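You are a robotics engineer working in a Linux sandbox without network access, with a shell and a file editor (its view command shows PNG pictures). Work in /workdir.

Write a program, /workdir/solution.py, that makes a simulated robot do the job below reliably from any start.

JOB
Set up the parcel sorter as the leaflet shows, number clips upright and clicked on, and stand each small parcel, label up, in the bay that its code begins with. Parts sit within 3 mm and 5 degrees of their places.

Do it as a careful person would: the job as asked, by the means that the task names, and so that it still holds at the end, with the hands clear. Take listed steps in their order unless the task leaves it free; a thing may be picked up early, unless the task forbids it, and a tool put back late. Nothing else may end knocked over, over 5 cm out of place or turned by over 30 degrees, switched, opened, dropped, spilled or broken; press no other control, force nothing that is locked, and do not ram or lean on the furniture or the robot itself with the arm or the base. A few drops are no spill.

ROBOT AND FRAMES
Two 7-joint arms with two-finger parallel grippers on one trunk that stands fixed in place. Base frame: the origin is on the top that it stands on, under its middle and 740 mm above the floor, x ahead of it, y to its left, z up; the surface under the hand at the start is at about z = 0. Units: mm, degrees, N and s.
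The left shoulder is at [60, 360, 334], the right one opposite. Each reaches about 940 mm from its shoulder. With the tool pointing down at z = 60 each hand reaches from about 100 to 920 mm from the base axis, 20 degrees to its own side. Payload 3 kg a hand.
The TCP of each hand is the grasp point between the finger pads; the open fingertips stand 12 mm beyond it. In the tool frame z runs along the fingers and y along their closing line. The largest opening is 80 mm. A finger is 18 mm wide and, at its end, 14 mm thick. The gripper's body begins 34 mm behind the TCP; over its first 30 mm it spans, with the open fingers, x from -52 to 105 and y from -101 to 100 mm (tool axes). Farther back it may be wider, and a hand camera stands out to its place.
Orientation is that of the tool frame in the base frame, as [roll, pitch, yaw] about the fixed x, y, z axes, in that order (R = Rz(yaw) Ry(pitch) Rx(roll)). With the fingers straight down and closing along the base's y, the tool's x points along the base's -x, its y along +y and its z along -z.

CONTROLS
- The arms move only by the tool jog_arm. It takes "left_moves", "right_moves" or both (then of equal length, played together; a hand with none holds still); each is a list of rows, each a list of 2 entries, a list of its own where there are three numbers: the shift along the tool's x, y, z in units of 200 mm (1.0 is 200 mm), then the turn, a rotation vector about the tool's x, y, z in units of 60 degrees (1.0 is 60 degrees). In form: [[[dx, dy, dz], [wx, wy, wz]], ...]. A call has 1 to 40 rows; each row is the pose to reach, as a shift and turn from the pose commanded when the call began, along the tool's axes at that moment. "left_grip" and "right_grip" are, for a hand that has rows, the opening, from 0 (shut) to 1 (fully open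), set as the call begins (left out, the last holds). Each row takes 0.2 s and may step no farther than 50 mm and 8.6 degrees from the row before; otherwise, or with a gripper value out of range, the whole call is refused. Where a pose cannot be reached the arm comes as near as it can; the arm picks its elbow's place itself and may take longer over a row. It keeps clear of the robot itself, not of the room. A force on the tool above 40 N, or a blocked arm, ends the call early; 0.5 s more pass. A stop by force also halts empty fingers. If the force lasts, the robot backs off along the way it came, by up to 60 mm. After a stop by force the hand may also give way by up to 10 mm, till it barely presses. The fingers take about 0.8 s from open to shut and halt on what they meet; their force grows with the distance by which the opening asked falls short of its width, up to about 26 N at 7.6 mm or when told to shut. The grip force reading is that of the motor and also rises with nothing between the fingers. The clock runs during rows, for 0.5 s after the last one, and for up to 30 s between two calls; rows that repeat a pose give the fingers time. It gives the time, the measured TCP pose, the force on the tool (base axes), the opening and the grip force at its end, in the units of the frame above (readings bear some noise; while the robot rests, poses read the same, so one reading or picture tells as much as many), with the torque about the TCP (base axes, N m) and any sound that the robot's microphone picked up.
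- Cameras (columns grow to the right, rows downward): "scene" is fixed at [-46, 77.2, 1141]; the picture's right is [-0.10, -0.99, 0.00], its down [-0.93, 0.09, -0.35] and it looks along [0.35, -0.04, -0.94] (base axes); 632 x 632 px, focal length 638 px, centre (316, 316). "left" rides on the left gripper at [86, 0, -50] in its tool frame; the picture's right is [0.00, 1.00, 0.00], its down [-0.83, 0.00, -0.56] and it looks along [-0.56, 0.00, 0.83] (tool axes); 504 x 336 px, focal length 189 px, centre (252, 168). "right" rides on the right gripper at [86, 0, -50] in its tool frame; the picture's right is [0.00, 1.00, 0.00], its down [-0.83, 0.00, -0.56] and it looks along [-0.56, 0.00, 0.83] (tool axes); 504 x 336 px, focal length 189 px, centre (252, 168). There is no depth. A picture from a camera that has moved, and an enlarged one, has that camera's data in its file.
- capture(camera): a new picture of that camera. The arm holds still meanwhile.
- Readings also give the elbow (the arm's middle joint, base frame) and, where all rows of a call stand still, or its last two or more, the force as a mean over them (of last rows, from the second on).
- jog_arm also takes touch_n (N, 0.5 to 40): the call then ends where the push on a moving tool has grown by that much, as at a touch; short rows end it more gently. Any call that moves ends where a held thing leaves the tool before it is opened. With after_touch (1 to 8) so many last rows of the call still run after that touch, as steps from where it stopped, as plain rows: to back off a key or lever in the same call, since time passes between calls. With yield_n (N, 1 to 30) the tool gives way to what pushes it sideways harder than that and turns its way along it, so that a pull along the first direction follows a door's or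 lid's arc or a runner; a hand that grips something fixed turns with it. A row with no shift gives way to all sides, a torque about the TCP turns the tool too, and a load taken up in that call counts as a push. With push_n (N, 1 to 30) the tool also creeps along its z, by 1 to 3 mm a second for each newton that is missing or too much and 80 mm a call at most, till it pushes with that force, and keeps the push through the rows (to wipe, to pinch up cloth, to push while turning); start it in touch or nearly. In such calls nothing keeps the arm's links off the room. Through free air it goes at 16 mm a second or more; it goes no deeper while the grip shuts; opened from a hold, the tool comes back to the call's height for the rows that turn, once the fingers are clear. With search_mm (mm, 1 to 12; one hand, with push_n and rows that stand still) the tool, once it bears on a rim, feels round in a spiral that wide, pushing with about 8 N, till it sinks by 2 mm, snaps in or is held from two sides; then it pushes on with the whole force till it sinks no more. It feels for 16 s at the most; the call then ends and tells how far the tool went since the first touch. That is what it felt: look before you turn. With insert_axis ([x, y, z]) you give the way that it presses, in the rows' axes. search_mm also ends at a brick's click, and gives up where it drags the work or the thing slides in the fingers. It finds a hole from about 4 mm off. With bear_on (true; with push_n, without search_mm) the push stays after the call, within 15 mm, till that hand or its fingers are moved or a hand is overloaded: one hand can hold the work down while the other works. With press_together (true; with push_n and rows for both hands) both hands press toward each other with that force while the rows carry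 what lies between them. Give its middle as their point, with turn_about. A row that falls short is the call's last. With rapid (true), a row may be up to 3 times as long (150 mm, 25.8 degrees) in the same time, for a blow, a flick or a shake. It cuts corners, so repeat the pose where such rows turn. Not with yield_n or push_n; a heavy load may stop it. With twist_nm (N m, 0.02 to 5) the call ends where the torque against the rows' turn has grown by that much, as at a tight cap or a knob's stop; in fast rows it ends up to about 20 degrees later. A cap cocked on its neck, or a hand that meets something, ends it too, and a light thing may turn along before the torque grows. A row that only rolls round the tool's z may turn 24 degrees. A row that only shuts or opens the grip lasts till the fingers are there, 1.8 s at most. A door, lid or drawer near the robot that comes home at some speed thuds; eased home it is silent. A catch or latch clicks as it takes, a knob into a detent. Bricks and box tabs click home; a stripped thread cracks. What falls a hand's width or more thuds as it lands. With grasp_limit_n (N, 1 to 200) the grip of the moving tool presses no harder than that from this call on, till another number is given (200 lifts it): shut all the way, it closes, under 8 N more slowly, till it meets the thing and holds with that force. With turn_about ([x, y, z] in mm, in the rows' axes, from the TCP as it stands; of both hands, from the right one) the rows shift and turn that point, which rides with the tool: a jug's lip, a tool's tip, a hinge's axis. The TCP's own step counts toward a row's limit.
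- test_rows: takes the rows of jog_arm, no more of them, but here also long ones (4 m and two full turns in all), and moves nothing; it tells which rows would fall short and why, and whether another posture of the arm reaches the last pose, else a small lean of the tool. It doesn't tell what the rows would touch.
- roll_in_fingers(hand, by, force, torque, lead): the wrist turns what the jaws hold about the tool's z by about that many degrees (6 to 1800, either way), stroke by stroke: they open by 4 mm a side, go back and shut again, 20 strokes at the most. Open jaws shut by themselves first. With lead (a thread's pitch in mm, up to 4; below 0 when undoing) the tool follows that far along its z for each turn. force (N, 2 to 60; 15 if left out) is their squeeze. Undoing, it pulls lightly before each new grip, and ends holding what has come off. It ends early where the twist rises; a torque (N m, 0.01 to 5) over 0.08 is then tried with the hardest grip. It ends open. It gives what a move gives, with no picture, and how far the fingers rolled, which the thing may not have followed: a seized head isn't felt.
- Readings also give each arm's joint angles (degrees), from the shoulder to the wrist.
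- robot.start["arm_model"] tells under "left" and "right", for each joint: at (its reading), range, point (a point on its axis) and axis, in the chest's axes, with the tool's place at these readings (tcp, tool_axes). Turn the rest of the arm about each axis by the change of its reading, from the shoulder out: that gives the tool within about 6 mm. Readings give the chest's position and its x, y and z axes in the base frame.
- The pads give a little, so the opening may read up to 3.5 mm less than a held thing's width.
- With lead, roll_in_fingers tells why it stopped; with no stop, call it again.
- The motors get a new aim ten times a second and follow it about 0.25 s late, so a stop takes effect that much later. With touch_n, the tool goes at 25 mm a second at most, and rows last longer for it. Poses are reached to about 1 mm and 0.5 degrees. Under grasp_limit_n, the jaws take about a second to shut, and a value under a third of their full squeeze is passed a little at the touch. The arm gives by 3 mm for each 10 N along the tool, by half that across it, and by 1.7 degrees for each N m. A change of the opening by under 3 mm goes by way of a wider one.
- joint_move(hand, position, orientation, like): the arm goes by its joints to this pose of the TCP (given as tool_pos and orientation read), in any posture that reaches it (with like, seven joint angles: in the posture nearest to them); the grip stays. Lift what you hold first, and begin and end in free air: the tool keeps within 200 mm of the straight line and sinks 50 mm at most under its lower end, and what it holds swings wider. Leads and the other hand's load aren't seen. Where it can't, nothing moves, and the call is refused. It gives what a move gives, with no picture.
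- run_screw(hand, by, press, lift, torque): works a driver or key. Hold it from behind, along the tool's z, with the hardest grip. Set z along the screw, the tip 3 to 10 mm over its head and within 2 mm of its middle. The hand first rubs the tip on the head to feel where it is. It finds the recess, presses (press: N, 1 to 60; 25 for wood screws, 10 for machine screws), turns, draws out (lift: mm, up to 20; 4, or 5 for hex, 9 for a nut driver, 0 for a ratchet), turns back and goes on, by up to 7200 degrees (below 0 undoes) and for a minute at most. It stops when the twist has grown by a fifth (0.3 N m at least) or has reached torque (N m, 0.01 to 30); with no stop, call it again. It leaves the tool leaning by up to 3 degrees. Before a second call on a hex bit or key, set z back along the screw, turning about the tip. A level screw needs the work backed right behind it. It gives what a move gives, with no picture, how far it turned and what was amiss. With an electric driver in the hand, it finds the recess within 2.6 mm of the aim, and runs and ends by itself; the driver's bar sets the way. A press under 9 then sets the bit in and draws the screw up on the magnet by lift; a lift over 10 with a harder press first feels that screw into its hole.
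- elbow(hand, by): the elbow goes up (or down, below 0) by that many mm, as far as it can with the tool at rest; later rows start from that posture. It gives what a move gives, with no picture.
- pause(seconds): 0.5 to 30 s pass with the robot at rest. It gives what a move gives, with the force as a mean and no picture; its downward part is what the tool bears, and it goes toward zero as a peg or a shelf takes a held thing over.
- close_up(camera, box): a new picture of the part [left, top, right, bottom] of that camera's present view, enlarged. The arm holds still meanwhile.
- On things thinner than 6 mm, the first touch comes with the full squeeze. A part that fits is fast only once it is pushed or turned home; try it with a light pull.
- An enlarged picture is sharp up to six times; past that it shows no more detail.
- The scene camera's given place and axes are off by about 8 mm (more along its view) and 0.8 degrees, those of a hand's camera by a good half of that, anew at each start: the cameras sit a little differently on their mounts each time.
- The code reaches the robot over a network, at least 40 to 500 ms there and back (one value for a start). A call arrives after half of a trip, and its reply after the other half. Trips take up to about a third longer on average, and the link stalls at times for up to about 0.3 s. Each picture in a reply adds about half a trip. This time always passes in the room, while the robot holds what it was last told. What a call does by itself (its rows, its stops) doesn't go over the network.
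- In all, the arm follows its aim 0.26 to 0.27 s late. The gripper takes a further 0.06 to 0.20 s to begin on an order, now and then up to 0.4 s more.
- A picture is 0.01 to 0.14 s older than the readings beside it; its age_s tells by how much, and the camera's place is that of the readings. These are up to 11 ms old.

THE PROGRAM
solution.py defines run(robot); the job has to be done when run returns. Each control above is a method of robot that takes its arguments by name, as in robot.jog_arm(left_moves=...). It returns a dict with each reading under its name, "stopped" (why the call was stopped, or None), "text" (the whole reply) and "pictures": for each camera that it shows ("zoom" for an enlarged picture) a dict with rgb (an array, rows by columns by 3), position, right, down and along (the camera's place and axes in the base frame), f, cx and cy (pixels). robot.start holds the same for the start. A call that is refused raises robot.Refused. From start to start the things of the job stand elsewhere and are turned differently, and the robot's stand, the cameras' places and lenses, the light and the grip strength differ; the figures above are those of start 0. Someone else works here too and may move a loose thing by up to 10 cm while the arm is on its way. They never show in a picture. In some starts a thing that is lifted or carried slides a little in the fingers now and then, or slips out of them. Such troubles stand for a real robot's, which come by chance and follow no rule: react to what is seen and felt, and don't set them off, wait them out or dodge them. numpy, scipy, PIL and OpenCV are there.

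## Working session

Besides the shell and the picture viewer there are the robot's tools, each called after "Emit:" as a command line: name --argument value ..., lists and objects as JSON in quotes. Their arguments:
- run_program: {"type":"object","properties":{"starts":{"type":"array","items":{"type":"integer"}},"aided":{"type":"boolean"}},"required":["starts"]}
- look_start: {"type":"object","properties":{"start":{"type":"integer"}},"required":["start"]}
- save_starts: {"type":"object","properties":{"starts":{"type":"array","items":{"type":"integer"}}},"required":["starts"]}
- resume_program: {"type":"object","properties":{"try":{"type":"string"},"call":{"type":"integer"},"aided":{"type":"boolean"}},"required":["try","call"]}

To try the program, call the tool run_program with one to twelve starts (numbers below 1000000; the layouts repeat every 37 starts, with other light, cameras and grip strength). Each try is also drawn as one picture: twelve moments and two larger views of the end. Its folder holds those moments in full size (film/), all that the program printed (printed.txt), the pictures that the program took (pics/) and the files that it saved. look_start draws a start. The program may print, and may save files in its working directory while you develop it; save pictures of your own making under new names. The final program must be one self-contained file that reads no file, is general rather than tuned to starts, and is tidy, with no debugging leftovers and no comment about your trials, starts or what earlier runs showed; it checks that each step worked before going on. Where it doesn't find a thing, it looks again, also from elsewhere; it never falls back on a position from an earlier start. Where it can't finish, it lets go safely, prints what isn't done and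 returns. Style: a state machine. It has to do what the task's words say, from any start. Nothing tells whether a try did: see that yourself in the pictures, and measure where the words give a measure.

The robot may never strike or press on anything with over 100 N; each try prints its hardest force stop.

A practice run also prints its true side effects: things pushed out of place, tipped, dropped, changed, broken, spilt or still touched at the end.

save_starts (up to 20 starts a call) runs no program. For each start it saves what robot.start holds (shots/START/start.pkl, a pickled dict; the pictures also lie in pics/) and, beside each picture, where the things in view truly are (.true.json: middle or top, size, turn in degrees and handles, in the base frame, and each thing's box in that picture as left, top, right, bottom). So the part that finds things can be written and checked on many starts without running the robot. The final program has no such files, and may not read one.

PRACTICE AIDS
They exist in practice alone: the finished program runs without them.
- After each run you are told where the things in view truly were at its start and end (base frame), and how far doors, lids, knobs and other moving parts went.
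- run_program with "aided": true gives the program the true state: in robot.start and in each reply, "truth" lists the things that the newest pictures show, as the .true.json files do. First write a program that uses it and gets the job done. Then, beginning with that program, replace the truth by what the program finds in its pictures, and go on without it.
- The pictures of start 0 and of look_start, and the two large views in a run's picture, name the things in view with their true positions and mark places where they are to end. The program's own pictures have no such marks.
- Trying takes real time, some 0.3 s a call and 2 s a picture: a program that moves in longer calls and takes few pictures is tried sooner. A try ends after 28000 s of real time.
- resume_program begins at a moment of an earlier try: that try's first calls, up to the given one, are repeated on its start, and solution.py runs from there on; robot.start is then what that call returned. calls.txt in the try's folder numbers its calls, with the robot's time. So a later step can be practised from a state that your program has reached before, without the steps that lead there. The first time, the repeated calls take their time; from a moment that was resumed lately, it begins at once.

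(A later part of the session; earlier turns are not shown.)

```bash
cd /workdir && cat src/a_geometry.py src/b_kit.py src/h_mover.py src/d_hand.py
```

```text
"""Sets up the parcel sorter: dividers, number clips and parcels, in the leaflet's order.

Lengths are in mm and angles in degrees. A pose is a 4 x 4 matrix, in the base frame unless
its name says otherwise. The state machine is the class Job at the end of the file.
"""
import itertools
from dataclasses import dataclass, field, replace
from functools import lru_cache

import cv2
import numpy as np
from scipy import ndimage, optimize
from scipy.spatial.transform import Rotation

# ---------------------------------------------------------------------------- geometry

X, Y, Z = range(3)
inverse = np.linalg.inv
norm = np.linalg.norm


def turn(axis, degrees):
    """Rotation matrices about a coordinate axis."""
    angle = np.radians(np.asarray(degrees, float))
    i, j = (axis + 1) % 3, (axis + 2) % 3
    matrix = np.zeros(angle.shape + (3, 3))
    matrix[..., axis, axis] = 1
    matrix[..., i, i] = matrix[..., j, j] = np.cos(angle)
    matrix[..., j, i], matrix[..., i, j] = np.sin(angle), -np.sin(angle)
    return matrix


def pose(position=(0, 0, 0), rotation=np.eye(3)):
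    matrix = np.zeros(np.shape(rotation)[:-2] + (4, 4))
    matrix[..., :3, :3], matrix[..., :3, 3], matrix[..., 3, 3] = rotation, position, 1
    return matrix


def flat(x, y, z, yaw=0.0):
    return pose((x, y, z), turn(Z, yaw))


def twist(six):
    """The pose of a shift followed by a rotation vector."""
    return pose(six[:3], Rotation.from_rotvec(six[3:], degrees=True).as_matrix())


def untwist(matrix):
    return np.r_[matrix[:3, 3], Rotation.from_matrix(matrix[:3, :3]).as_rotvec(degrees=True)]


def shifted(matrix, shift):
    return pose(shift) @ matrix


def raised(matrix, by):
    return shifted(matrix, (0, 0, by))


def apply(matrix, points):
    points = np.asarray(points, float)
    moved = np.atleast_2d(points) @ np.swapaxes(matrix[..., :3, :3], -1, -2) + matrix[..., None, :3, 3]
    return moved if points.ndim > 1 else moved[..., 0, :]


def yaw_of(matrix):
    return np.degrees(np.arctan2(matrix[1, 0], matrix[0, 0]))


def angle_between(a, b):
    return abs((a - b + 180) % 360 - 180)


def difference(a, b):
    """Distance and angle between two poses."""
    six = untwist(inverse(a) @ b)
    return norm(six[:3]), norm(six[3:])


def corners(size):
    return np.array(list(itertools.product((-0.5, 0.5), repeat=3))) * size


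def box_surface(low, high, step):
    lines = [np.linspace(a, b, int(np.ceil((b - a) / step)) + 1) for a, b in zip(low, high)]
    points = np.stack(np.meshgrid(*lines), -1).reshape(-1, 3)
    return points[(np.isclose(points, low) | np.isclose(points, high)).any(1)]


def lattice(x, y, step):
    """Level shifts of up to x and y either way."""
    lines = (np.arange(-(half // step), half // step + 1) * step for half in (x, y))
    return np.stack(np.meshgrid(*lines, [0]), -1).reshape(-1, 3)


class Setback(Exception):
    """A step did not work; the state machine looks again and tries anew."""


class Slip(Setback):
    """A part has fallen out of the fingers."""


# ---------------------------------------------------------------------------- the kit

# The tray's frame lies on the table under its middle, x towards the far wall and y to the left.
FLOOR, WALL_TOP, PEG_TOP = 5.8, 42.0, 52.0
BAYS = {n: np.array([35.5 if n < 4 else -35.5, 105.0 * (1 - (n - 1) % 3)]) for n in range(1, 7)}
PEGS = {n: np.array([77.2 * np.sign(x), y + 28]) for n, (x, y) in BAYS.items()}
SLOTS = (157.5, 52.5, -52.5, -157.5)
PARCEL_SIZES = {1: (89, 53, 62), 2: (83, 49, 72), 3: (91, 48, 55),
                4: (85, 54, 68), 5: (81, 51, 58), 6: (88, 50, 76)}
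PARCEL_SPACING = {2: 1.0, 5: -1.0}  # these stand a little outwards, to leave room for a finger between them
LEAFLET_SIZE, LEAFLET_LEAN = (193, 420, 265), 63.0

# Fixed things, in the tray's frame: x from, x to, y from, y to, height.
TRAY_BLOCKS = [(-84, 84, -196, 196, FLOOR), (68.6, 84, -172, 172, WALL_TOP), (-84, -68.6, -172, 172, WALL_TOP)]
TRAY_BLOCKS += [(x - 3, x + 3, y - 6, y + 6, PEG_TOP) for x, y in PEGS.values()]
HOLDER_BLOCKS = [(-66, 37, 208, 372, 14), (141, 170, -42, 42, 14)]
OTHER_KIT_BLOCKS = [(-92, 70, 412, 560, 37), (-80, 255, 572, 680, 30), (-110, 440, 680, 1400, 90),
                    (190, 440, 730, 1400, 280)]
WALL_BLOCKS = [(435, 900, -1500, 2000, 2000), (-900, 900, -1500, -985, 2000)]
# The camera mast, in the base frame.
MAST_BLOCKS = [(-120, 76, -26, 26, 113), (-38, 38, -38, 38, 113), (-50, 50, -32, 32, 50), (-32, 32, -50, 50, 50),
               (-130, 24, -18, 18, 2000)]


@dataclass(eq=False)
class Part:
    """A loose part. Its frame is at its middle, x along its length and z through its top."""
    kind: str
    number: int
    step: int  # of the leaflet
    size: np.ndarray
    place: np.ndarray  # where it belongs, in the tray's frame
    stored: np.ndarray = None  # where its holder is, in the tray's frame
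    pose: np.ndarray = None  # where it was last seen or put
    last_place: np.ndarray = None  # where to look first when its pose is not known
    done: bool = False
    setbacks: int = 0
    transfers: int = 0
    failures: list = field(default_factory=list)  # the hands and tool poses that did not work

    def __str__(self):
        return f"{self.kind} {self.number}" if self.number else self.kind

    @property
    def is_divider(self):
        return self.kind.endswith("divider")

    @property
    def upright(self):
        return self.pose[Z, Z] > 0.9

    def forget(self, near):
        self.pose, self.last_place = None, near[:3, 3] * (1, 1, 0)

    def fits(self, tray):
        """Whether it is in its place, with some tolerance left over for the error of measuring."""
        misses = [difference(self.pose, place) for place in self.places(tray, 0)] if self.pose is not None else []
        return any(distance < 2.4 and angle < 4 for distance, angle in misses)

    def misgivings(self, hand, tool):
        """A cost for trying again what did not work before."""
        return 4.0 * sum(hand is failed and max(difference(tool, at)) < 22 for failed, at in self.failures)

    def places(self, tray, spacing=1):
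        """The poses in which it is to be fitted; a divider may go in either way round."""
        outwards = spacing * PARCEL_SPACING.get(self.number, 0) * (self.kind == "parcel")
        return [tray @ flat(outwards, 0, 0) @ self.place @ flat(0, 0, 0, yaw) for yaw in (0, 180)[:1 + self.is_divider]]


def kit_parts():
    """All parts, in the order of the leaflet."""
    def part(kind, number, step, size, xy, foot, yaw, stored=None):
        return Part(kind, number, step, np.array(size, float), flat(*xy, foot + size[Z] / 2, yaw), stored)

    parts = [part("short divider", k + 1, 2, (148, 5, 36), (0, y), FLOOR, 0, flat(-15, 233 + 38 * k, 22))
             for k, y in enumerate(SLOTS)]
    parts.append(part("long divider", 0, 3, (344, 5, 36), (0, 0), FLOOR, 90, flat(155, 0, 22, 90)))
    parts += [part("clip", n, 4, (28, 17, 20), xy, WALL_TOP, -90) for n, xy in PEGS.items()]
    parts += [part("parcel", n, 5 + (n > 3), PARCEL_SIZES[n], xy, FLOOR, -90) for n, xy in BAYS.items()]
    return parts


class Obstacles:
    """Upright blocks standing on the table. A block's front may lean back."""

    def __init__(self):
        self.blocks = np.zeros((0, 9))

    def add(self, frame, x0, x1, y0, y1, top, lean=90):
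        middle = apply(frame, ((x0 + x1) / 2, (y0 + y1) / 2, 0))[:2]
        directions = [function(np.radians(angle)) for angle in (yaw_of(frame), lean) for function in (np.cos, np.sin)]
        self.blocks = np.vstack([self.blocks, (*middle, (x1 - x0) / 2, (y1 - y0) / 2, top, *directions)])
        return self

    def add_box(self, frame, size):
        level = frame[:3, np.argmin(np.abs(frame[Z, :3]))]
        upright = flat(0, 0, 0, np.degrees(np.arctan2(level[Y], level[X])))
        points = apply(inverse(upright) @ frame, corners(size))
        low, high = points.min(0), points.max(0)
        return self.add(upright, low[X], high[X], low[Y], high[Y], high[Z])

    def add_columns(self, hands):
        """The arms' own bases, which a carried part must pass."""
        for hand, yaw in itertools.product(hands, (0, 45)):
            self.add(flat(*hand.arm.shoulder[:2], 0, yaw), -62, 62, -62, 62, 400)
            self.add(flat(*hand.arm.shoulder[:2], 0), -155, 75, -95, 95, 20)
        return self

    def clearance(self, points, radii=0.0, enough=30.0):
        """The least gap between the blocks and each set of spheres, counted up to enough."""
        def gaps(at, blocks):
            middle_x, middle_y, half_x, half_y, top, cos, sin, cos_lean, sin_lean = blocks.T
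            dx, dy, z = at[..., X, None] - middle_x, at[..., Y, None] - middle_y, at[..., Z, None]
            x, y = dx * cos + dy * sin, dy * cos - dx * sin
            sides = np.maximum(np.maximum(x - half_x, z * cos_lean - (x + half_x) * sin_lean), np.abs(y) - half_y)
            return np.maximum(sides, z - top)

        low, high = points.reshape(-1, 3).min(0), points.reshape(-1, 3).max(0)
        reach = np.max(radii) + enough
        near = gaps(np.r_[(low + high)[:2] / 2, low[Z]], self.blocks) < norm((high - low)[:2]) / 2 + reach
        blocks = self.blocks[near & (self.blocks[:, 4] > low[Z] - reach)]
        return np.minimum((gaps(points, blocks).min(-1, initial=reach) - radii).min(-1), enough)


class World:
    """What is known about the bench."""

    def __init__(self):
        self.tray = None
        self.leaflet = None  # its frame is on the table at the middle of its front edge, x backwards
        self.parts = kit_parts()
        self.surveyed = False

    def obstacles(self, without=(), give=0):
        """All that is in a hand's way, with the leaflet pushed back by give."""
        found = Obstacles()
        for block in MAST_BLOCKS:
            found.add(pose(), *block)
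        if self.tray is None:
            return found.add(pose(), -200, 2000, -2000, 2000, 100).add(pose(), 440, 2000, -2000, 2000, 290)
        for block in TRAY_BLOCKS + HOLDER_BLOCKS + OTHER_KIT_BLOCKS + WALL_BLOCKS:
            found.add(self.tray, *block)
        depth, width, height = LEAFLET_SIZE
        if self.leaflet is None:
            found.add(self.tray, 165, 440, -330, 330, height + 10, LEAFLET_LEAN)
        else:
            found.add(self.leaflet, give, depth + give, -width / 2, width / 2, height, LEAFLET_LEAN)
        if not self.surveyed:
            found.add(self.tray, -500, 440, -1000, 700, 85)
        for part in self.parts:
            if part.pose is not None and part not in without:
                found.add_box(part.pose, part.size)
        return found


# ---------------------------------------------------------------------------- moving about

class Mover:
    """Takes the arms from place to place."""

    def __init__(self, navigator):
        self.navigator, self.world, self.hands = navigator, navigator.world, navigator.hands

    def travel(self, hand, joints):
        """Goes to a posture by the first clear way that the robot agrees to, and tells whether it got there."""
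        for _ in range(3):
            start = hand.joints
            for way in self.navigator.routes(hand, joints, self.world.obstacles(without=[hand.part])):
                if all(hand.swing(stop) for stop in way):
                    return True
                if np.abs(hand.joints - start).max() > 2:
                    break
            else:
                break
        return False

    def park(self, hand, park):
        if hand.parked == park:
            return
        if not self.travel(hand, hand.arm.upright(*park)):
            other = self.navigator.other(hand)
            if not (any(self.travel(other, other.arm.upright(*aside)) for aside in PARKS)
                    and self.travel(hand, hand.arm.upright(*park))):
                raise Setback(f"there is no clear way to park the {hand.name} arm")
        hand.parked = park

    def go(self, stand):
        """Takes up a stance or a viewpoint."""
        hand, idle = stand.hand, self.navigator.other(stand.hand)
        sweep = idle.arm.spheres(np.linspace(idle.joints, idle.arm.upright(*stand.park), 8))
        if idle.parked != stand.park and not hand.part and sphere_gap(sweep, hand.arm.spheres(hand.joints)).min() < 30:
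            self.travel(hand, hand.arm.upright(*PARKS[0]))
        self.park(idle, stand.park)
        if not self.travel(hand, stand.joints):
            raise Setback(f"there is no clear way for the {hand.name} arm")

    def visit(self, viewpoints, cost):
        """Goes to the cheapest viewpoint that can be reached, and returns it, or None."""
        for viewpoint in sorted(viewpoints, key=cost)[:3]:
            try:
                self.go(viewpoint)
                return viewpoint
            except Setback:
                continue
        return None

    def overlook(self, target, distance, heading=0, slope=85):
        """Brings either hand's camera to look at a point; returns that hand, or None."""
        headings = heading + np.array([0, 30, -30, 60, -60, 120, -120, 180])
        viewpoints = [v for hand in self.hands for v in self.navigator.viewpoints(hand, target, distance, headings)]
        viewpoint = self.visit(viewpoints, lambda v: v.strain + abs(v.slope - slope) / 8
                               + angle_between(v.heading, heading) / 60 + 0.5 * (v.hand.parked is not None))
        return viewpoint and viewpoint.hand


# ---------------------------------------------------------------------------- hands and cameras

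class Picture:
    """A picture with the place of the camera that took it."""

    def __init__(self, data, hand, fingers=()):
        axes = Rotation.from_matrix(np.transpose([data["right"], data["down"], data["along"]])).as_matrix()
        self.rgb = cv2.GaussianBlur(np.asarray(data["rgb"], np.float32), (0, 0), 0.6) * np.float32(hand.balance)
        self.hand, self.stated = hand, pose(data["position"], axes)
        self.camera = self.stated @ hand.mount
        self.focal, self.centre = data["f"], np.array([data["cx"], data["cy"]]) - 0.5
        self.size = np.array(self.rgb.shape[1::-1])
        self.free = np.ones(self.rgb.shape[:2], np.uint8)
        for finger in fingers:
            cv2.fillConvexPoly(self.free, cv2.convexHull(self.project(finger).astype(np.int32)), 0)
        self.free = cv2.erode(self.free, np.ones((7, 7)), borderValue=0)

    def project(self, points):
        local = (np.asarray(points) - self.camera[:3, 3]) @ self.camera[:3, :3]
        return local[..., :2] / np.maximum(local[..., 2:], 1e-3) * self.focal + self.centre

    def ray(self, pixels):
        plane = (np.asarray(pixels) - self.centre) / self.focal
        return np.concatenate([plane, np.ones_like(plane[..., :1])], -1) @ self.camera[:3, :3].T

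    def at_height(self, pixels, height):
        ray = self.ray(pixels)
        return self.camera[:3, 3] + ray * (height - self.camera[Z, 3]) / np.minimum(ray[..., 2:], -1e-3)

    def scale(self, at):
        """Pixels to the mm at a pose."""
        return self.focal / max((at[:3, 3] - self.camera[:3, 3]) @ self.camera[:3, Z], 50)

    def colours(self, pixels):
        if not pixels.size:
            return np.zeros(pixels.shape[:-1] + (3,))
        return cv2.remap(self.rgb, np.float32(pixels), None, cv2.INTER_LINEAR, borderMode=cv2.BORDER_REPLICATE)

    def clear(self, pixels):
        """Whether pixels lie in the picture and beside the hand's own fingers."""
        columns, rows = np.moveaxis(np.clip(pixels + 0.5, 0, self.size - 1).astype(int), -1, 0)
        return self.free[rows, columns] > 0

    def shows(self, points):
        return self.clear(self.project(points))

    def white_balance(self):
        """Gains that turn the bench, which fills most of a wide picture, grey."""
        colours = self.rgb[self.free > 0] + 1
        colours = colours[(colours.mean(1) > np.median(colours)) & (colours.max(1) < 250)]
        return 1 / np.median(colours / colours.mean(1, keepdims=True), 0)


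class Hand:
    """One arm's controls and latest readings."""

    def __init__(self, robot, name, readings):
        self.robot, self.name, self.readings = robot, name, readings
        self.arm = Arm(robot.start["arm_model"][name], robot.start["chest position"])
        self.aim = self.tool  # the commanded pose, from which jog rows count
        self.mount = pose()  # how the camera sits, against its stated place
        self.balance = np.ones(3)  # gains that undo the camera's colour cast
        self.view = self.picture(robot.start["pictures"][name])
        self.stated_lens = inverse(self.tool) @ self.view.stated
        self.parked = None  # its park, while it waits out of the way
        self.part, self.held = None, None  # what it holds, and that part's pose in the tool's frame
        self.held_width = None

    @property
    def tool(self):
        angles = self.readings[f"{self.name}_orientation"]
        return pose(self.readings[f"{self.name}_tool_pos"], Rotation.from_euler("xyz", angles, degrees=True).as_matrix())

    @property
    def joints(self):
        return np.array(self.readings[f"{self.name}_joint angles"], float)

    @property
    def width(self):
        return self.readings[f"{self.name}_width"]

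    @property
    def force(self):
        return np.array(self.readings[f"{self.name}_ft_force"], float)

    @property
    def moment(self):
        return 1000 * np.array(self.readings[f"{self.name}_moment"], float)  # N mm

    @property
    def lens(self):
        """The camera's pose in the tool's frame."""
        return self.stated_lens @ self.mount

    @property
    def load(self):
        """Points on the held part, in the tool's frame."""
        if self.part is None:
            return np.zeros((0, 3))
        return apply(self.held, box_surface(-self.part.size / 2, self.part.size / 2, 22))

    def check_hold(self):
        part = self.part
        if part and self.width < min(self.held_width, min(part.size)) - 2.5:
            part.forget(self.tool)
            self.part = None
            raise Slip(f"{part} slipped out of the fingers")

    def arrived(self, goal, tolerance=4):
        return max(difference(self.tool, goal)) < tolerance

    def within_reach(self, tool):
        return norm(apply(tool, (0, 0, -Arm.TOOL)) - self.arm.shoulder) < 805

    def rows(self, goal, step, hold=0):
        six = untwist(inverse(self.aim) @ goal)
        count = int(np.ceil(max(norm(six[:3]) / step, norm(six[3:]) / 8, 1)))
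        shares = [k / count for k in range(1, count + 1)] + [1] * hold
        return {f"{self.name}_moves": [[list(six[:3] * s / 200), list(six[3:] * s / 60)] for s in shares]}

    def jog(self, goal, step=30, hold=0, opening=None, **options):
        """Moves straight to a pose, and returns the reply."""
        if opening is not None:
            options[f"{self.name}_grip"] = float(np.clip(opening / FULLY_OPEN, 0, 1))
        reply = self.robot.jog_arm(**self.rows(goal, step, hold), **options)
        self.readings.update(reply)
        self.parked = None
        if reply["stopped"]:
            way, got = untwist(inverse(self.aim) @ goal), untwist(inverse(self.aim) @ self.tool)
            self.aim = self.aim @ twist(way * np.clip(got[:3] @ way[:3] / max(way[:3] @ way[:3], 1e-6), 0, 1))
        else:
            self.aim = goal
        self.check_hold()
        return reply

    def grip(self, opening, **options):
        return self.jog(self.aim, opening=opening, **options)

    def open(self):
        if self.width < FULLY_OPEN - 2:
            self.grip(FULLY_OPEN)

    def swing(self, joints, halvings=3):
        """Goes by the joints to a posture, in shorter legs if need be, and tells whether the robot agreed to."""
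        for leg in self.arm.legs(self.joints, joints):
            goal = self.arm.tool(leg)
            angles = Rotation.from_matrix(goal[:3, :3]).as_euler("xyz", degrees=True)
            try:
                reply = self.robot.joint_move(hand=self.name, position=goal[:3, 3].tolist(),
                                              orientation=angles.tolist(), like=leg.tolist())
            except self.robot.Refused:
                if halvings and all(self.swing(stop, halvings - 1) for stop in ((self.joints + leg) / 2, leg)):
                    continue
                return False
            self.readings.update(reply)
            self.aim, self.parked = self.tool if reply["stopped"] else goal, None
            self.check_hold()
            if not self.arrived(goal, 6):
                raise Setback(f"the {self.name} arm did not get where it was sent")
        return True

    def picture(self, data):
        fingers = apply(self.tool, finger_points(self.width))
        return Picture(data, self, (fingers[::2], fingers[1::2]))

    def view_from(self, tool, error=np.eye(4)):
        """A stand-in for the wide picture that the camera would take with the tool at a pose."""
        self.view.camera = tool @ self.lens @ error
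        return self.view

    def photograph(self, points=None):
        """A picture by the hand's camera, enlarged round the points if there are any."""
        if points is None:
            return self.picture(self.robot.capture(camera=self.name)["pictures"][self.name])
        view = self.view_from(self.tool)
        pixels = np.clip(view.project(points), 0, view.size)
        box = view.size * np.clip((np.ptp(pixels, axis=0) / view.size).max(), 1 / 6, 1)
        low = np.clip((pixels.min(0) + pixels.max(0) - box) / 2, 0, view.size - box)
        box = [int(round(edge)) for edge in (*low, *(low + box))]
        return self.picture(self.robot.close_up(camera=self.name, box=box)["pictures"]["zoom"])
```

```bash
cd /workdir && cat src/f_edges.py src/g_looks.py; cat tr.sh
```

```text
# ---------------------------------------------------------------------------- matching outlines to pictures

# Turns red, green and blue into brightness and two (magnified) measures of colour.
OPPONENT = np.array([[1, 1, 1], [4.2, -4.2, 0], [2.4, 2.4, -4.8]], np.float32).T


def contrast(inside, outside):
    """How two colours differ, whatever the exposure."""
    inside, outside = np.asarray(inside, np.float32), np.asarray(outside, np.float32)
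    return (inside - outside) @ OPPONENT / ((inside + outside).sum(-1, keepdims=True) + 20)


def likeness(seen, expected):
    """1 where a contrast is as expected, 0 where there is none and -1 where it is reversed."""
    size = norm(expected, axis=-1)
    return (seen * expected).sum(-1) / (size * np.maximum(norm(seen, axis=-1), size / 2))


class Edges:
    """Samples of a thing's outlines, in named groups. Seen from outside, the inside is on an edge's left."""

    def __init__(self, play=0.6):
        self.play = play  # how far the real outlines may stray from these
        self.rows, self.groups = np.zeros((0, 5, 3)), np.zeros(0, "U16")

    def line(self, group, a, b, normal, change, step, beyond=(0, 0, 0)):
        length = norm(b - a)
        count = max(1, round(length / step))
        rows = [(a + (b - a) * (k + 0.5) / count, (b - a) / length, normal, beyond, change) for k in range(count)]
        self.rows, self.groups = np.concatenate([self.rows, rows]), np.r_[self.groups, [group] * count]

    def outline(self, group, frame, polygon, change, step):
        """A closed outline in the frame's xy plane."""
        points = apply(frame, np.c_[polygon, np.zeros(len(polygon))])
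        for a, b in zip(points, np.roll(points, -1, 0)):
            self.line(group, a, b, frame[:3, Z], change, step)

    def digit(self, group, frame, number, height, change):
        for polygon in DIGITS[number]:
            self.outline(group, frame, np.reshape(polygon, (-1, 2)) * height / 200, change, height / 5)

    def silhouette(self, group, size, rounding, change, step):
        """The rounded edges of a box; each counts only where its other face is turned away."""
        for normal, beyond in itertools.product(np.r_[np.eye(3), -np.eye(3)], repeat=2):
            along = np.cross(normal, beyond)
            if along.any():
                a, b = ((normal + beyond + end * along) * (size / 2 - rounding) for end in (-1, 1))
                self.line(group, a, b, normal, change, step, beyond * rounding)

    def only(self, *groups, every=1):
        part, keep = Edges(self.play), np.isin(self.groups, groups)
        part.rows, part.groups = self.rows[keep][::every], self.groups[keep][::every]
        return part

    def facing(self, picture, at):
        """For the samples that face the camera: their indices, points and inward directions in the picture."""
        points, along, normal, beyond, _ = self.rows.transpose(1, 0, 2)
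        sight = apply(inverse(at), picture.camera[:3, 3]) - points
        sight /= norm(sight, axis=1, keepdims=True)
        least = np.where(beyond.any(1), 0, 0.2)
        index = np.flatnonzero(((sight * normal).sum(1) > least) & ((sight * beyond).sum(1) <= 0))
        outward = np.cross(along, sight)
        points = points + outward * (norm(beyond, axis=1) / (norm(outward, axis=1) + 1e-9))[:, None]
        pixels = picture.project(apply(at, points[index]))
        tangent = picture.project(apply(at, points[index] + 0.1 * along[index])) - pixels
        return index, points[index], tangent[:, ::-1] * (1, -1) / (norm(tangent, axis=1, keepdims=True) + 1e-9)

    def profiles(self, picture, at, reach, gap):
        """The contrast across each visible sample, at whole pixels up to reach on either side of it."""
        samples = self.facing(picture, at)
        index, points, inward = (column[picture.shows(apply(at, samples[1]))] for column in samples)
        steps = np.arange(-reach - gap, reach + gap + 1)
        colours = picture.colours(picture.project(apply(at, points))[:, None] + inward[:, None] * steps[:, None])
        return index, points, inward, contrast(colours[:, 2 * gap:], colours[:, :-2 * gap])

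    def agreement(self, picture, at):
        """For each group that is mostly in view, how well the picture bears it out."""
        play, fine, gap = (int(np.clip(round(mm * picture.scale(at)), 1, 8)) for mm in (self.play, 0.5, 0.8))
        index, _, _, seen = self.profiles(picture, at, play, gap)
        scores = likeness(seen, self.rows[index, 4:])
        groups, facing = self.groups[index], self.groups[self.facing(picture, at)[0]]
        scores = np.where(groups == "digit", scores[:, play - fine:play + fine + 1].max(1), scores.max(1))
        return {group: scores[groups == group].mean() for group in np.unique(groups)
                if (groups == group).sum() > 0.3 * (facing == group).sum()}

    def scan(self, picture, poses, shifts, gap, keep=3):
        """The poses that match best when each is tried at each shift; gap is the slack in mm."""
        found = []
        for at in poses:
            index, points, inward = self.facing(picture, at)
            if not len(index):
                continue
            pixels = picture.project(apply(at, points) + shifts[:, None])
            across = inward * gap * picture.scale(at)
            seen = contrast(picture.colours(pixels + across), picture.colours(pixels - across))
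            scores = (likeness(seen, self.rows[index, 4].astype(np.float32)) * picture.clear(pixels)).mean(1)
            found.append((scores.max(), shifted(at, shifts[scores.argmax()])))
        chosen = []
        for _, at in sorted(found, key=lambda entry: -entry[0]):
            if len(chosen) < keep and all(max(difference(at, other)) > 20 for other in chosen):
                chosen.append(at)
        return chosen

    def align(self, pictures, place, spread, reach):
        """The numbers for which place(numbers, picture) lays the outlines on the pictures' edges.

        They are expected within spread of zero; edges are sought up to reach (mm) away.
        """
        spread = np.asarray(spread, float)
        numbers = np.zeros(len(spread))
        for share in (1, 0.7, 0.45, 0.3, 0.15, 0.1):
            slopes, misses, weights, plays = [], [], [], []
            for picture in pictures:
                at = place(numbers, picture)
                span = max(2, int(np.ceil(reach * share * picture.scale(at))))
                index, points, inward, seen = self.profiles(picture, at, span + 1, 1 + (picture.scale(at) > 1.5))
                expected = self.rows[index, 4:]
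                response = (seen * expected).sum(-1) / (expected ** 2).sum(-1)
                steps = np.arange(-span, span + 1)
                best = 1 + (response[:, 1:-1] * (1 - 0.5 * (steps / span) ** 2)).argmax(1)
                before, peak, after = (response[np.arange(len(best)), best + k] for k in (-1, 0, 1))
                vertex = (after - before) / np.maximum(2 * (2 * peak - before - after), 1e-6)
                misses.append(best - span - 1 + np.clip(vertex, -1, 1))
                weights.append(np.clip(peak * 4, 0, 1) ** 2)
                plays.append(np.full(len(index), max(0.6, span / 4)))
                nudged = np.array([place(numbers + step, picture) for step in np.eye(len(spread)) * 0.01])
                moves = picture.project(apply(nudged, points)) - picture.project(apply(at, points))
                slopes.append((moves * inward).sum(-1).T / 0.01)
            slopes, misses, weights, plays = map(np.concatenate, (slopes, misses, weights, plays))
            step = np.zeros(len(spread))
            for slack in (4, 2, 1, 1):
                trust = weights / ((slack * plays) ** 2 + (misses - slopes @ step) ** 2)
                step = np.linalg.solve(slopes.T * trust @ slopes + np.diag(spread ** -2.0),
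                                       slopes.T * trust @ misses - numbers / spread ** 2)
            numbers += step
        return numbers

    def settle(self, picture, at, reach, spread=(20, 20, 0.01, 0.01, 0.01, 20)):
        """A pose refined by a shift and a turn along the base's axes; by default it stays level."""
        def place(six, _=None):
            return shifted(twist(six) @ pose(rotation=at[:3, :3]), at[:3, 3])

        return place(self.align([picture], place, spread, reach))


# ---------------------------------------------------------------------------- what the things look like

# Outlines of the bold digits on tray, clips and labels: x, y, x, y ... for a height of 200.
DIGITS = {
    1: [(-11, 100, -61, 67, -61, 36, -13, 66, -13, -70, -62, -70, -62, -100, 73, -100, 73, -70, 27, -70, 27, 100)],
    2: [(-37, 95, -64, 68, -69, 46, -29, 44, -22, 62, -3, 71, 15, 66, 24, 45, 17, 25, -35, -22, -60, -52, -70, -72,
         -70, -99, 69, -99, 69, -67, -23, -67, -4, -42, 32, -14, 54, 10, 66, 42, 60, 74, 44, 92, 21, 101, -14, 102)],
    3: [(-9, 104, -40, 95, -63, 75, -69, 49, -32, 45, -23, 66, -5, 72, 17, 66, 23, 45, 14, 25, -24, 19, -24, -13,
         12, -16, 27, -35, 24, -57, -1, -68, -23, -61, -34, -41, -74, -45, -66, -73, -50, -90, -26, -99, 14, -101,
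         48, -89, 68, -60, 71, -37, 62, -15, 29, 4, 57, 22, 65, 48, 59, 76, 44, 92, 21, 102)],
    4: [(53, 100, 8, 100, -76, -29, -76, -59, 14, -59, 14, -100, 53, -100, 53, -59, 79, -59, 79, -30, 53, -30),
        (14, 62, 14, -30, -42, -30)],
    5: [(-58, 100, -65, -10, -29, -12, -13, 0, 5, 1, 23, -10, 31, -33, 17, -63, -7, -68, -33, -46, -71, -50, -53, -84,
         -28, -97, 9, -100, 49, -85, 67, -61, 73, -32, 67, -3, 48, 23, 13, 35, -24, 27, -22, 70, 58, 70, 58, 100)],
    6: [(-12, 102, -51, 76, -65, 46, -70, 13, -70, -25, -63, -59, -47, -82, -22, -98, 12, -102, 36, -95, 57, -78,
         69, -50, 70, -23, 58, 9, 29, 28, -2, 29, -30, 12, -26, 43, -19, 59, -3, 70, 18, 65, 27, 50, 63, 59, 53, 83,
         16, 103), (-8, -2, 18, -6, 29, -31, 22, -61, 3, -70, -21, -57, -28, -26)]}

# Colours, at an exposure that shows the bench as BENCH.
BENCH, WHITE, INK, CARD, PAPER = (135, 135, 135), (232, 232, 235), (50, 48, 45), (135, 112, 68), (165, 160, 152)
COLOURS = {1: (185, 50, 48), 2: (215, 108, 35), 3: (205, 173, 35), 4: (50, 133, 70), 5: (45, 90, 178), 6: (108, 60, 155)}
SURE = 0.62  # the least agreement at which a thing counts as seen

# The turns that leave a box's shape as it is.
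FLIPS = [pose(rotation=rotation) for rotation in (np.eye(3), turn(Z, 180), turn(X, 180), turn(Y, 180))]


def rectangle(x0, x1, y0, y1):
    return [(x0, y0), (x1, y0), (x1, y1), (x0, y1)]


def tray_edges():
    edges = Edges()
    for number, (x, y) in BAYS.items():
        edges.digit(str(number), flat(x, y, FLOOR, -90), number, 36.7, contrast(BENCH, INK) * 0.8)
    return edges


def leaflet_edges():
    """The leaflet's three darkest drawings, and the rim of its sheet."""
    edges, sheet = Edges(1.5), pose(rotation=turn(Y, -LEAFLET_LEAN) @ turn(Z, -90))
    drawings = {"tray": [(-195, 201), (-117, 181), (-104, 213), (-182, 230)], "above": rectangle(110.4, 192.5, 46, 86.5),
                "sorter": [(6, 66), (83, 46.5), (96, 79), (19, 97)]}
    for group, polygon in drawings.items():
        edges.outline(group, sheet, polygon, contrast(INK, PAPER), 6)
    edges.outline("sheet", sheet, rectangle(-210, 210, 0, 297), contrast(PAPER, BENCH), 20)
    return edges


@lru_cache(None)
def part_edges(part):
    edges, (length, width, height) = Edges(1.8 if part.kind == "parcel" else 0.6), part.size
    top = pose((0, 0, height / 2))
    if part.kind == "clip":
        colour = COLOURS[part.number]
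        edges.silhouette("shape", part.size, 2, contrast(np.multiply(colour, 0.8), BENCH), 2)
        edges.digit("digit", top, part.number, 13.2, contrast(INK if part.number in (2, 3) else WHITE, colour))
    elif part.kind == "parcel":
        edges.silhouette("shape", part.size, 3, contrast(np.multiply(CARD, 0.7), BENCH), 6)
        edges.outline("label", top @ pose((11.15, 0.2, -0.4)), rectangle(-28, 28, -18, 18), contrast(WHITE, CARD), 4)
        edges.digit("digit", top @ pose((-8.05, 1.55, -0.4)), part.number, 13.2, contrast(INK, WHITE))
        for quarter, (x, way) in itertools.product(range(4), ((4.4, -1), (21.9, 1))):
            face = turn(X, 90 * quarter)
            _, across, out = np.abs(face.T @ part.size) / 2
            a, b = (face @ (x - length / 2, end * way * (across - 3), out - 0.7) for end in (-1, 1))
            edges.line("band", a, b, face[:, Z], contrast(COLOURS[part.number], CARD), 5)
    else:
        spans = [(-length / 2, -3.1), (3.1, length / 2)] if part.kind == "short divider" else [(-length / 2, length / 2)]
        change = contrast(WHITE, np.add(WHITE, BENCH) / 2)
        for x0, x1 in spans:
            ring = apply(top, np.c_[rectangle(x0, x1, -width / 2, width / 2), np.zeros(4)])
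            for a, b in (ring[:2], ring[2:]):
                edges.line("rim", a, b, top[:3, Z], change, 4)
            for a, b, way in ((ring[1], ring[2], 1), (ring[3], ring[0], -1)):
                edges.line("ends", a + (b - a) * 0.15, b - (b - a) * 0.15, top[:3, Z], change, 0.8, (way * 0.01, 0, 0))
    return edges


def belief(part, pictures, at):
    """How well pictures bear out that the part is at this pose."""
    agreements = [part_edges(part).agreement(picture, at) for picture in pictures]
    best = {group: max(a.get(group, -1) for a in agreements) for a in agreements for group in a}
    scores = list(best.values()) or [0.0]
    if part.kind == "parcel" and "digit" in best:  # glare on a parcel's top can wipe out all but the print
        return (2 * best["digit"] + np.mean(scores)) / 3 - 0.15
    return (np.mean(scores) + min(scores)) / 2


def marks(part):
    """The outlines that tell most exactly where an upright part is; parcels are dented and bulge."""
    return part_edges(part).only(*{"parcel": ("label", "digit", "band"), "clip": ("shape", "digit")}.get(part.kind, ["rim"]))


def colour_spots(picture, number):
    """Middles and areas (in pixels) of the patches that have the colour of a number."""
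    hue, saturation, value = np.moveaxis(cv2.cvtColor(picture.rgb, cv2.COLOR_RGB2HSV), -1, 0)
    own_hue, own_saturation, _ = cv2.cvtColor(np.float32([[COLOURS[number]]]), cv2.COLOR_RGB2HSV)[0, 0]
    warm = number in (2, 3)  # these two are near the colour of cardboard and wood
    mask = (np.abs((hue - own_hue + 180) % 360 - 180) < (7.5 if warm else 18)) & (value > 25) & (picture.free > 0)
    mask &= saturation > own_saturation * (0.7 if warm else 0.5)
    _, _, stats, middles = cv2.connectedComponentsWithStats(cv2.dilate(mask.astype(np.uint8), np.ones((3, 3))))
    return list(zip(middles[1:], stats[1:, cv2.CC_STAT_AREA]))


def recognise(part, picture, spot, rests=RESTS[:1], level=0.0):
    """The likeliest pose of a clip or parcel whose colour shows at a pixel, and the belief in it."""
    edges, parcel = part_edges(part), part.kind == "parcel"
    coarse = edges.only("shape", "label", "band", every=2)
    gap, slack, yaws = (3, 24, range(0, 360, 8)) if parcel else (2, 10, range(0, 180, 12))
    mark = np.array([13 - part.size[X] / 2 if parcel else 0, 0, 0])
    found = []
    for rest in rests:
        poses = []
        for rotation in turn(Z, yaws) @ rest:
            at = resting(part, rotation, 0, 0, level)
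            middle = picture.at_height(spot, level + (at[Z, 3] - level) * 1.6) - rotation @ mark
            poses.append(shifted(at, middle * (1, 1, 0)))
        for at in coarse.scan(picture, poses, lattice(slack, slack, gap), gap, keep=2):
            at = coarse.settle(picture, at, 2 * gap)
            for flip in FLIPS[:1 if parcel else 2]:
                fitted = edges.settle(picture, at @ flip, gap)
                found.append((fitted, belief(part, [picture], fitted)))
    return max(found, key=lambda entry: entry[1], default=(None, 0.0))


#!/bin/bash
# tr.sh RUN pattern before after [max]
grep -v "NEW KEYS" runs/$1*/trace.txt | grep -n -m${5:-1} -B$3 -A$4 -E "$2" | cut -c1-${W:-190}
```

```bash
cd /workdir && cat src/i_eyes.py; cat dev_log.py
```

```text
# ---------------------------------------------------------------------------- looking

# Places to look at for loose parts, in the tray's frame; the likeliest come first.
ZONES = [(120, 370), (-30, 100), (0, -430), (-30, -170), (260, -380), (260, 330), (-150, 420), (-100, -680),
         (200, -680), (-220, -200), (-220, 150), (120, 0)]
TRAY_SPREAD, MOUNT_SPREAD = (20, 20, 2), (4, 4, 5, 0.5, 0.5, 0.5)  # how far off they may be before calibration


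class Eyes:
    """Finds things with the hands' cameras and notes them in the world."""

    def __init__(self, mover):
        self.mover, self.navigator, self.world, self.hands = mover, mover.navigator, mover.world, mover.hands
        self.tray_pictures = []

    def wide_picture(self, hand):
        picture = hand.photograph()
        gains = picture.white_balance()
        picture.rgb *= np.float32(gains)
        hand.balance = hand.balance * gains
        return picture

    def find_tray(self):
        edges = tray_edges()
        for y, heading in ((-145, 0), (200, 0), (-450, 0), (-145, 60), (200, -60), (-450, 60)):
            hand = self.mover.overlook(np.array([300, y, 0]), 560, heading)
            if hand is None:
                continue
            picture = self.wide_picture(hand)
            poses = [flat(300, y, 0, yaw) for yaw in ((-4, 0, 4) if heading == 0 else range(-20, 21, 4))]
            for at in edges.only(*edges.groups, every=2).scan(picture, poses, lattice(110, 420, 4), 3.2, keep=1):
                at = edges.settle(picture, at, 8)
                if sum(score > SURE for score in edges.agreement(picture, at).values()) >= 5:
                    self.world.tray = at
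                    self.tray_pictures.append(picture)
                    return
        raise Setback("the tray is not to be seen")

    def photograph_tray(self, hand):
        """Takes pictures of the tray's digits from the sides that tell most about camera and tray."""
        tray = self.world.tray
        digits = np.array([(*xy, FLOOR) for xy in BAYS.values()])

        def information(viewpoint):
            def pixels(numbers):
                view = hand.view_from(hand.arm.tool(viewpoint.joints), twist(numbers[3:]))
                return view.project(apply(tray @ flat(*numbers[:2], 0, numbers[2]), digits))

            seen = pixels(np.zeros(9))
            slopes = np.array([(pixels(step / 100) - seen)[hand.view.clear(seen)].ravel() * 100 for step in np.eye(9)])
            return slopes @ slopes.T / 0.1 ** 2

        gains = {viewpoint: information(viewpoint) for y, distance in itertools.product((-130, 0, 130), (240, 420))
                 for viewpoint in self.navigator.viewpoints(hand, apply(tray, (0, y, 0)), distance, slopes=(85, 60))}
        known = np.diag(np.array(TRAY_SPREAD + MOUNT_SPREAD, float) ** -2)
        for count in range(4):
            viewpoint = self.mover.visit(gains, lambda v: 0.15 * v.strain - np.linalg.slogdet(known + gains[v])[1])
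            if viewpoint is None:
                raise Setback(f"the {hand.name} camera cannot be brought over the tray")
            known = known + gains.pop(viewpoint)
            if count == 0:
                self.wide_picture(hand)
            self.tray_pictures.append(hand.photograph(apply(tray, corners((120, 260, 12)))))

    def calibrate(self):
        """Works out how the cameras sit on their mounts, and where exactly the tray is."""
        edges, start = tray_edges(), self.world.tray

        def unpack(numbers):
            mounts = {hand: twist(numbers[3 + 6 * k:9 + 6 * k]) for k, hand in enumerate(self.hands)}
            return start @ flat(numbers[0], numbers[1], 0, numbers[2]), mounts

        def place(numbers, picture):
            tray, mounts = unpack(numbers)
            return picture.camera @ inverse(picture.stated @ mounts[picture.hand]) @ tray

        numbers = edges.align(self.tray_pictures, place, TRAY_SPREAD + MOUNT_SPREAD * 2, 14)
        scores = [s for p in self.tray_pictures for s in edges.agreement(p, place(numbers, p)).values()]
        if np.median(scores) < 0.85:
            raise Setback("the pictures of the tray do not agree")
        self.world.tray, mounts = unpack(numbers)
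        for hand in self.hands:
            hand.mount = mounts[hand]

    def find_leaflet(self):
        edges, expected = leaflet_edges(), self.world.tray @ flat(215, 0, 0)
        poses = [expected @ flat(0, 0, 0, yaw) for yaw in range(-14, 15, 2)]
        for heading in (0, 50, -50):
            hand = self.mover.overlook(apply(expected, (30, 0, 60)), 480, heading, slope=70)
            if hand is None:
                continue
            picture = self.wide_picture(hand)
            for at in edges.scan(picture, poses, lattice(60, 110, 4), 3.5):
                at = edges.settle(picture, at, 6)
                if sum(score > 0.8 for score in edges.agreement(picture, at).values()) >= 2:
                    self.world.leaflet = at
                    return
        raise Setback("the leaflet is not to be seen")

    def find_stored(self, hand, parts):
        """Looks for dividers in their holders."""
        expected = [self.world.tray @ part.stored for part in parts]
        picture = hand.photograph(np.vstack([apply(at, corners(part.size + 50)) for at, part in zip(expected, parts)]))
        for part, near in zip(parts, expected):
            edges = part_edges(part)
            poses = [near @ flat(0, 0, 0, yaw) for yaw in (-2, 0, 2)]
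            for at in edges.scan(picture, poses, lattice(16, 16, 2), 2, keep=1):
                at = edges.settle(picture, at, 3)
                if belief(part, [picture], at) > SURE:
                    along, across, *_, askew = untwist(inverse(near) @ at)
                    in_slot = abs(across) < 6 and abs(askew) < 3
                    part.pose = near @ pose((along * (abs(along) > 1.5), 0, 0)) if in_slot else at

    def explained(self, picture, pixel):
        """Whether a pixel shows a known part, the leaflet, the other kit or a wall."""
        world, known = self.world, Obstacles()
        for block in OTHER_KIT_BLOCKS + WALL_BLOCKS:
            known.add(world.tray, *block)
        for part in world.parts:
            if part.pose is not None and not part.is_divider:
                known.add_box(part.pose, part.size)
        if world.leaflet is not None:
            depth, width, height = LEAFLET_SIZE
            known.add(world.leaflet, 10, depth, 10 - width / 2, width / 2 - 10, height, LEAFLET_LEAN)
        sight = np.array([picture.at_height(pixel, height) for height in range(12, 280, 6)])
        return known.clearance(sight) < 1

    def search(self, hand):
        """Looks for all missing clips and parcels from where the hand is."""
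        wide = self.wide_picture(hand)
        for number in COLOURS:
            for pixel, area in sorted(colour_spots(wide, number), key=lambda spot: -spot[1]):
                missing = [p for p in self.world.parts if p.pose is None and p.number == number and not p.is_divider]
                middle = wide.at_height(pixel, 35)
                area /= wide.scale(pose(middle)) ** 2
                if not missing or not 130 < area < 9000 or self.explained(wide, pixel):
                    continue
                zoom = hand.photograph(middle + corners((150, 150, 30)))
                self.identify(zoom, zoom.project(middle), missing)

    def identify(self, zoom, pixel, parts):
        spots = [spot for spot in colour_spots(zoom, parts[0].number) if norm(spot[0] - pixel) < 50]
        if spots:
            pixel = max(spots, key=lambda spot: spot[1])[0]
        for part in parts:
            at, score = recognise(part, zoom, pixel)
            if score > SURE and "digit" in part_edges(part).agreement(zoom, at):
                part.pose = at
                return

    def survey(self, wanted, zones, heading=0, distance=520):
        """Looks at zones of the bench until the wanted parts are found."""
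        world = self.world
        for zone in zones:
            if all(part.pose is not None for part in wanted):
                return
            hand = self.mover.overlook(apply(world.tray, (*zone, 0)), distance, heading)
            if hand is None:
                continue
            for kind in ("short divider", "long divider"):
                parts = [part for part in world.parts if part.kind == kind and part.pose is None]
                if parts and norm(parts[0].stored[:2, 3] - zone) < 230:
                    self.find_stored(hand, parts)
            self.search(hand)

    def find_again(self, part):
        """Looks for a part round its last place first, then all over the bench from other sides."""
        if part.last_place is not None:
            for heading in (0, 90, -90):
                self.survey([part], [apply(inverse(self.world.tray), part.last_place)[:2]], heading, 380)
        self.survey([part], ZONES, (70, -70, 0)[part.setbacks % 3], 420)

    def measure(self, parts):
        """Measures parts anew from above; a part that no view bears out is forgotten."""
        missed = []
        for heading in (0, 90, -90):
            hand = parts and self.mover.overlook(np.mean([part.pose[:3, 3] for part in parts], 0), 400, heading)
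            if hand:
                parts = missed = [part for part in parts if not self.confirm(hand, part)]
        for part in missed:
            part.forget(part.pose)

    def recheck(self, place):
        """Measures the loose parts round a place where something went amiss."""
        self.measure([part for part in self.world.parts
                      if not part.done and part.pose is not None and norm(part.pose[:2, 3] - place[:2]) < 190])

    def confirm(self, hand, part):
        """Tells whether the hand's camera shows the part close to its pose, and refines that."""
        picture = hand.photograph(apply(part.pose, corners(part.size + 16)))
        seen = marks(part).settle(picture, part.pose, 5)
        if part.is_divider:  # its slots hold it more exactly than its rim shows it
            return (marks(part).agreement(picture, seen).get("rim", 0) > 0.35
                    and np.abs(untwist(inverse(part.pose) @ seen)[[1, 5]]).max() < 5)
        sure = belief(part, [picture], seen) > SURE
        part.pose = seen if sure else part.pose
        return sure

    def held_pose(self, hand, expected):
        """Where the picture shows the held part in the tool's frame. A divider is edge-on, and shows nothing."""
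        part, tool = hand.part, hand.tool
        if part.is_divider:
            return expected
        picture = hand.photograph(apply(tool @ expected, corners(part.size + 24)))
        for reach in (4, 10):
            def place(six, _=None):
                return tool @ twist(six) @ expected

            at = place(marks(part).align([picture], place, (reach, 0.7, reach, 1, 2 * reach, 1), reach))
            if belief(part, [picture], at) > SURE:
                return inverse(tool) @ at
        return expected




import pickle,time,traceback
_run=run
def run(robot):
    np.set_printoptions(precision=1,suppress=True,linewidth=200)
    out=open('trace.txt','w'); pics=[]; S=dict(n=0,t=0,truth=None); worlds=[]; keys=set()
    def say(*a): print(*a,file=out,flush=True)
    globals()['print']=lambda *a,file=None,flush=False:(__import__('builtins').print(*a,file=file,flush=flush),file or say('PRINT',*a))
    class Spy:
        Refused=robot.Refused; start=robot.start
        def __getattr__(s,n):
            def f(**k):
                S['n']+=1
                try: r=getattr(robot,n)(**k)
                except robot.Refused as e: say('  #%d %s REFUSED %s'%(S['n'],n,str(e)[:90]),k.get('hand'),np.round(k.get('like',0)),[h.joints.round() for h in job.hands]); raise
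                S['t']=r.get('t',S['t'])

                if n in('capture','close_up'):
                    h=[x for x in job.hands if x.name==k['camera']][0]
                    d=dict(list(r['pictures'].values())[0]); d['rgb']=cv2.imencode('.png',d['rgb'])[1]
                    d.update(hand=h.name,tool=h.tool,truth=r.get('truth'),width=h.width,mount=h.mount,balance=h.balance,held=h.held,part=str(h.part),call=S['n']); pics.append(d); S['truth']=r.get('truth')
                    say('  #%d pic%d %s'%(S['n'],len(pics)-1,n))
                elif n!='test_rows':
                    h=k.get('hand') or('left' if 'left_moves' in k else 'right')
                    say('  #%d t%.0f %s %s'%(S['n'],S['t'],n[:5],h[0]),np.array(r[h+'_tool_pos']),'w',r[h+'_width'],'F',np.array(r[h+'_ft_force']),'M',(np.array(r[h+'_moment'])*100).round().astype(int),{a:b for a,b in k.items() if a not in('hand','position','orientation','like') and 'moves' not in a} or '',(r['stopped'] or '')[:110],r.get('heard') or '',np.array(r[h+'_joint angles']).round().astype(int) if n=='joint_move' or r['stopped'] else '',*(('UNLIKE',np.round(k['like'])) if 'like' in k and np.abs(np.subtract(k['like'],r[h+'_joint angles'])).max()>10 else ()))
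                return r
            return f
    job=Job(Spy())
    def show(v):
        if isinstance(v,np.ndarray) and v.shape==(4,4): return 'P%s%s'%(v[:3,3],Rotation.from_matrix(v[:3,:3]).as_euler('xyz',degrees=True))
        if isinstance(v,Transfer): return 'T(%s %s grasp %s cost %.1f pick %.1f open %.0f put %.1f open %.0f goal %s)'%(v.part,v.pick.hand.name,v.grasp and show(v.grasp.tool),v.cost,v.pick.cost,v.pick.opening,v.put.cost,v.put.opening,show(v.goal))
        if isinstance(v,Hand): return v.name
        if isinstance(v,(Part,float,int,str,bool,np.bool_)) or v is None: return str(v)
        return ''
    def wrap(o,n):
        f=getattr(o,n)
        def g(*a,**k):
            t=time.process_time(); n0=S['n']
            try: r=f(*a,**k)
            except Setback as e:
                say(n,'SETBACK',e); raise
            say(n,*[show(x) for x in a],'->',show(r),'cpu%.1f'%(time.process_time()-t))
            if n in('confirm','held_pose') and S['truth'] and S['n']>n0:
                part=a[1] if n=='confirm' else a[0].part
                p=part.pose if n=='confirm' else a[0].tool@r
                t=min(S['truth'],key=lambda t:norm(t['centre']-p[:3,3]) if 'centre' in t else 1e9); say('    truth',t['name'],t['centre'],t.get('yaw'),t.get('tilt'),'err',p[:3,3]-t['centre'],*(('TRUE slide',(inverse(a[0].tool)@np.r_[t['centre'],1])[:3]-a[0].held[:3,3],'seen',untwist(r@inverse(a[1]))) if n=='held_pose' else ('off place',(inverse(part.places(job.world.tray,0)[0])@np.r_[t['centre'],1])[:3])))
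            if n=='calibrate' or n=='survey' and not worlds:
                W=job.world; say('    tray',show(W.tray),'leaflet',show(W.leaflet),*[untwist(h.mount) for h in job.hands])
                if n=='survey': say('    '+'; '.join('%s %s'%(p,'?' if p.pose is None else np.r_[p.pose[:3,3],yaw_of(p.pose)].round()) for p in W.parts)); worlds.append((W.tray,W.leaflet,[p.pose for p in W.parts]))
            return r
        setattr(o,n,g)
    for o,names in((job.eyes,'find_tray calibrate find_leaflet survey confirm held_pose find_again measure examine'),(job.planner,'plan'),(job.skills,'take put push set_down'),(job.planner,'clear_away')):
        for n in names.split():
            if hasattr(o,n): wrap(o,n)
    ww=winding_way
    def logged(*a):
        t=time.process_time(); r=ww(*a); say('WINDING',r and len(r),a[0].round(),a[1].round(),'cpu%.1f'%(time.process_time()-t)); return r
    globals()['winding_way']=logged
    try: job.run()
    except Exception: say(traceback.format_exc()); print(traceback.format_exc())
    print('calls',S['n'],'pics',len(pics),'t',S['t'])
    pickle.dump(dict(pics=pics,worlds=worlds,start={k:v for k,v in robot.start.items() if k!='pictures'}),open('log.pkl','wb'))
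```

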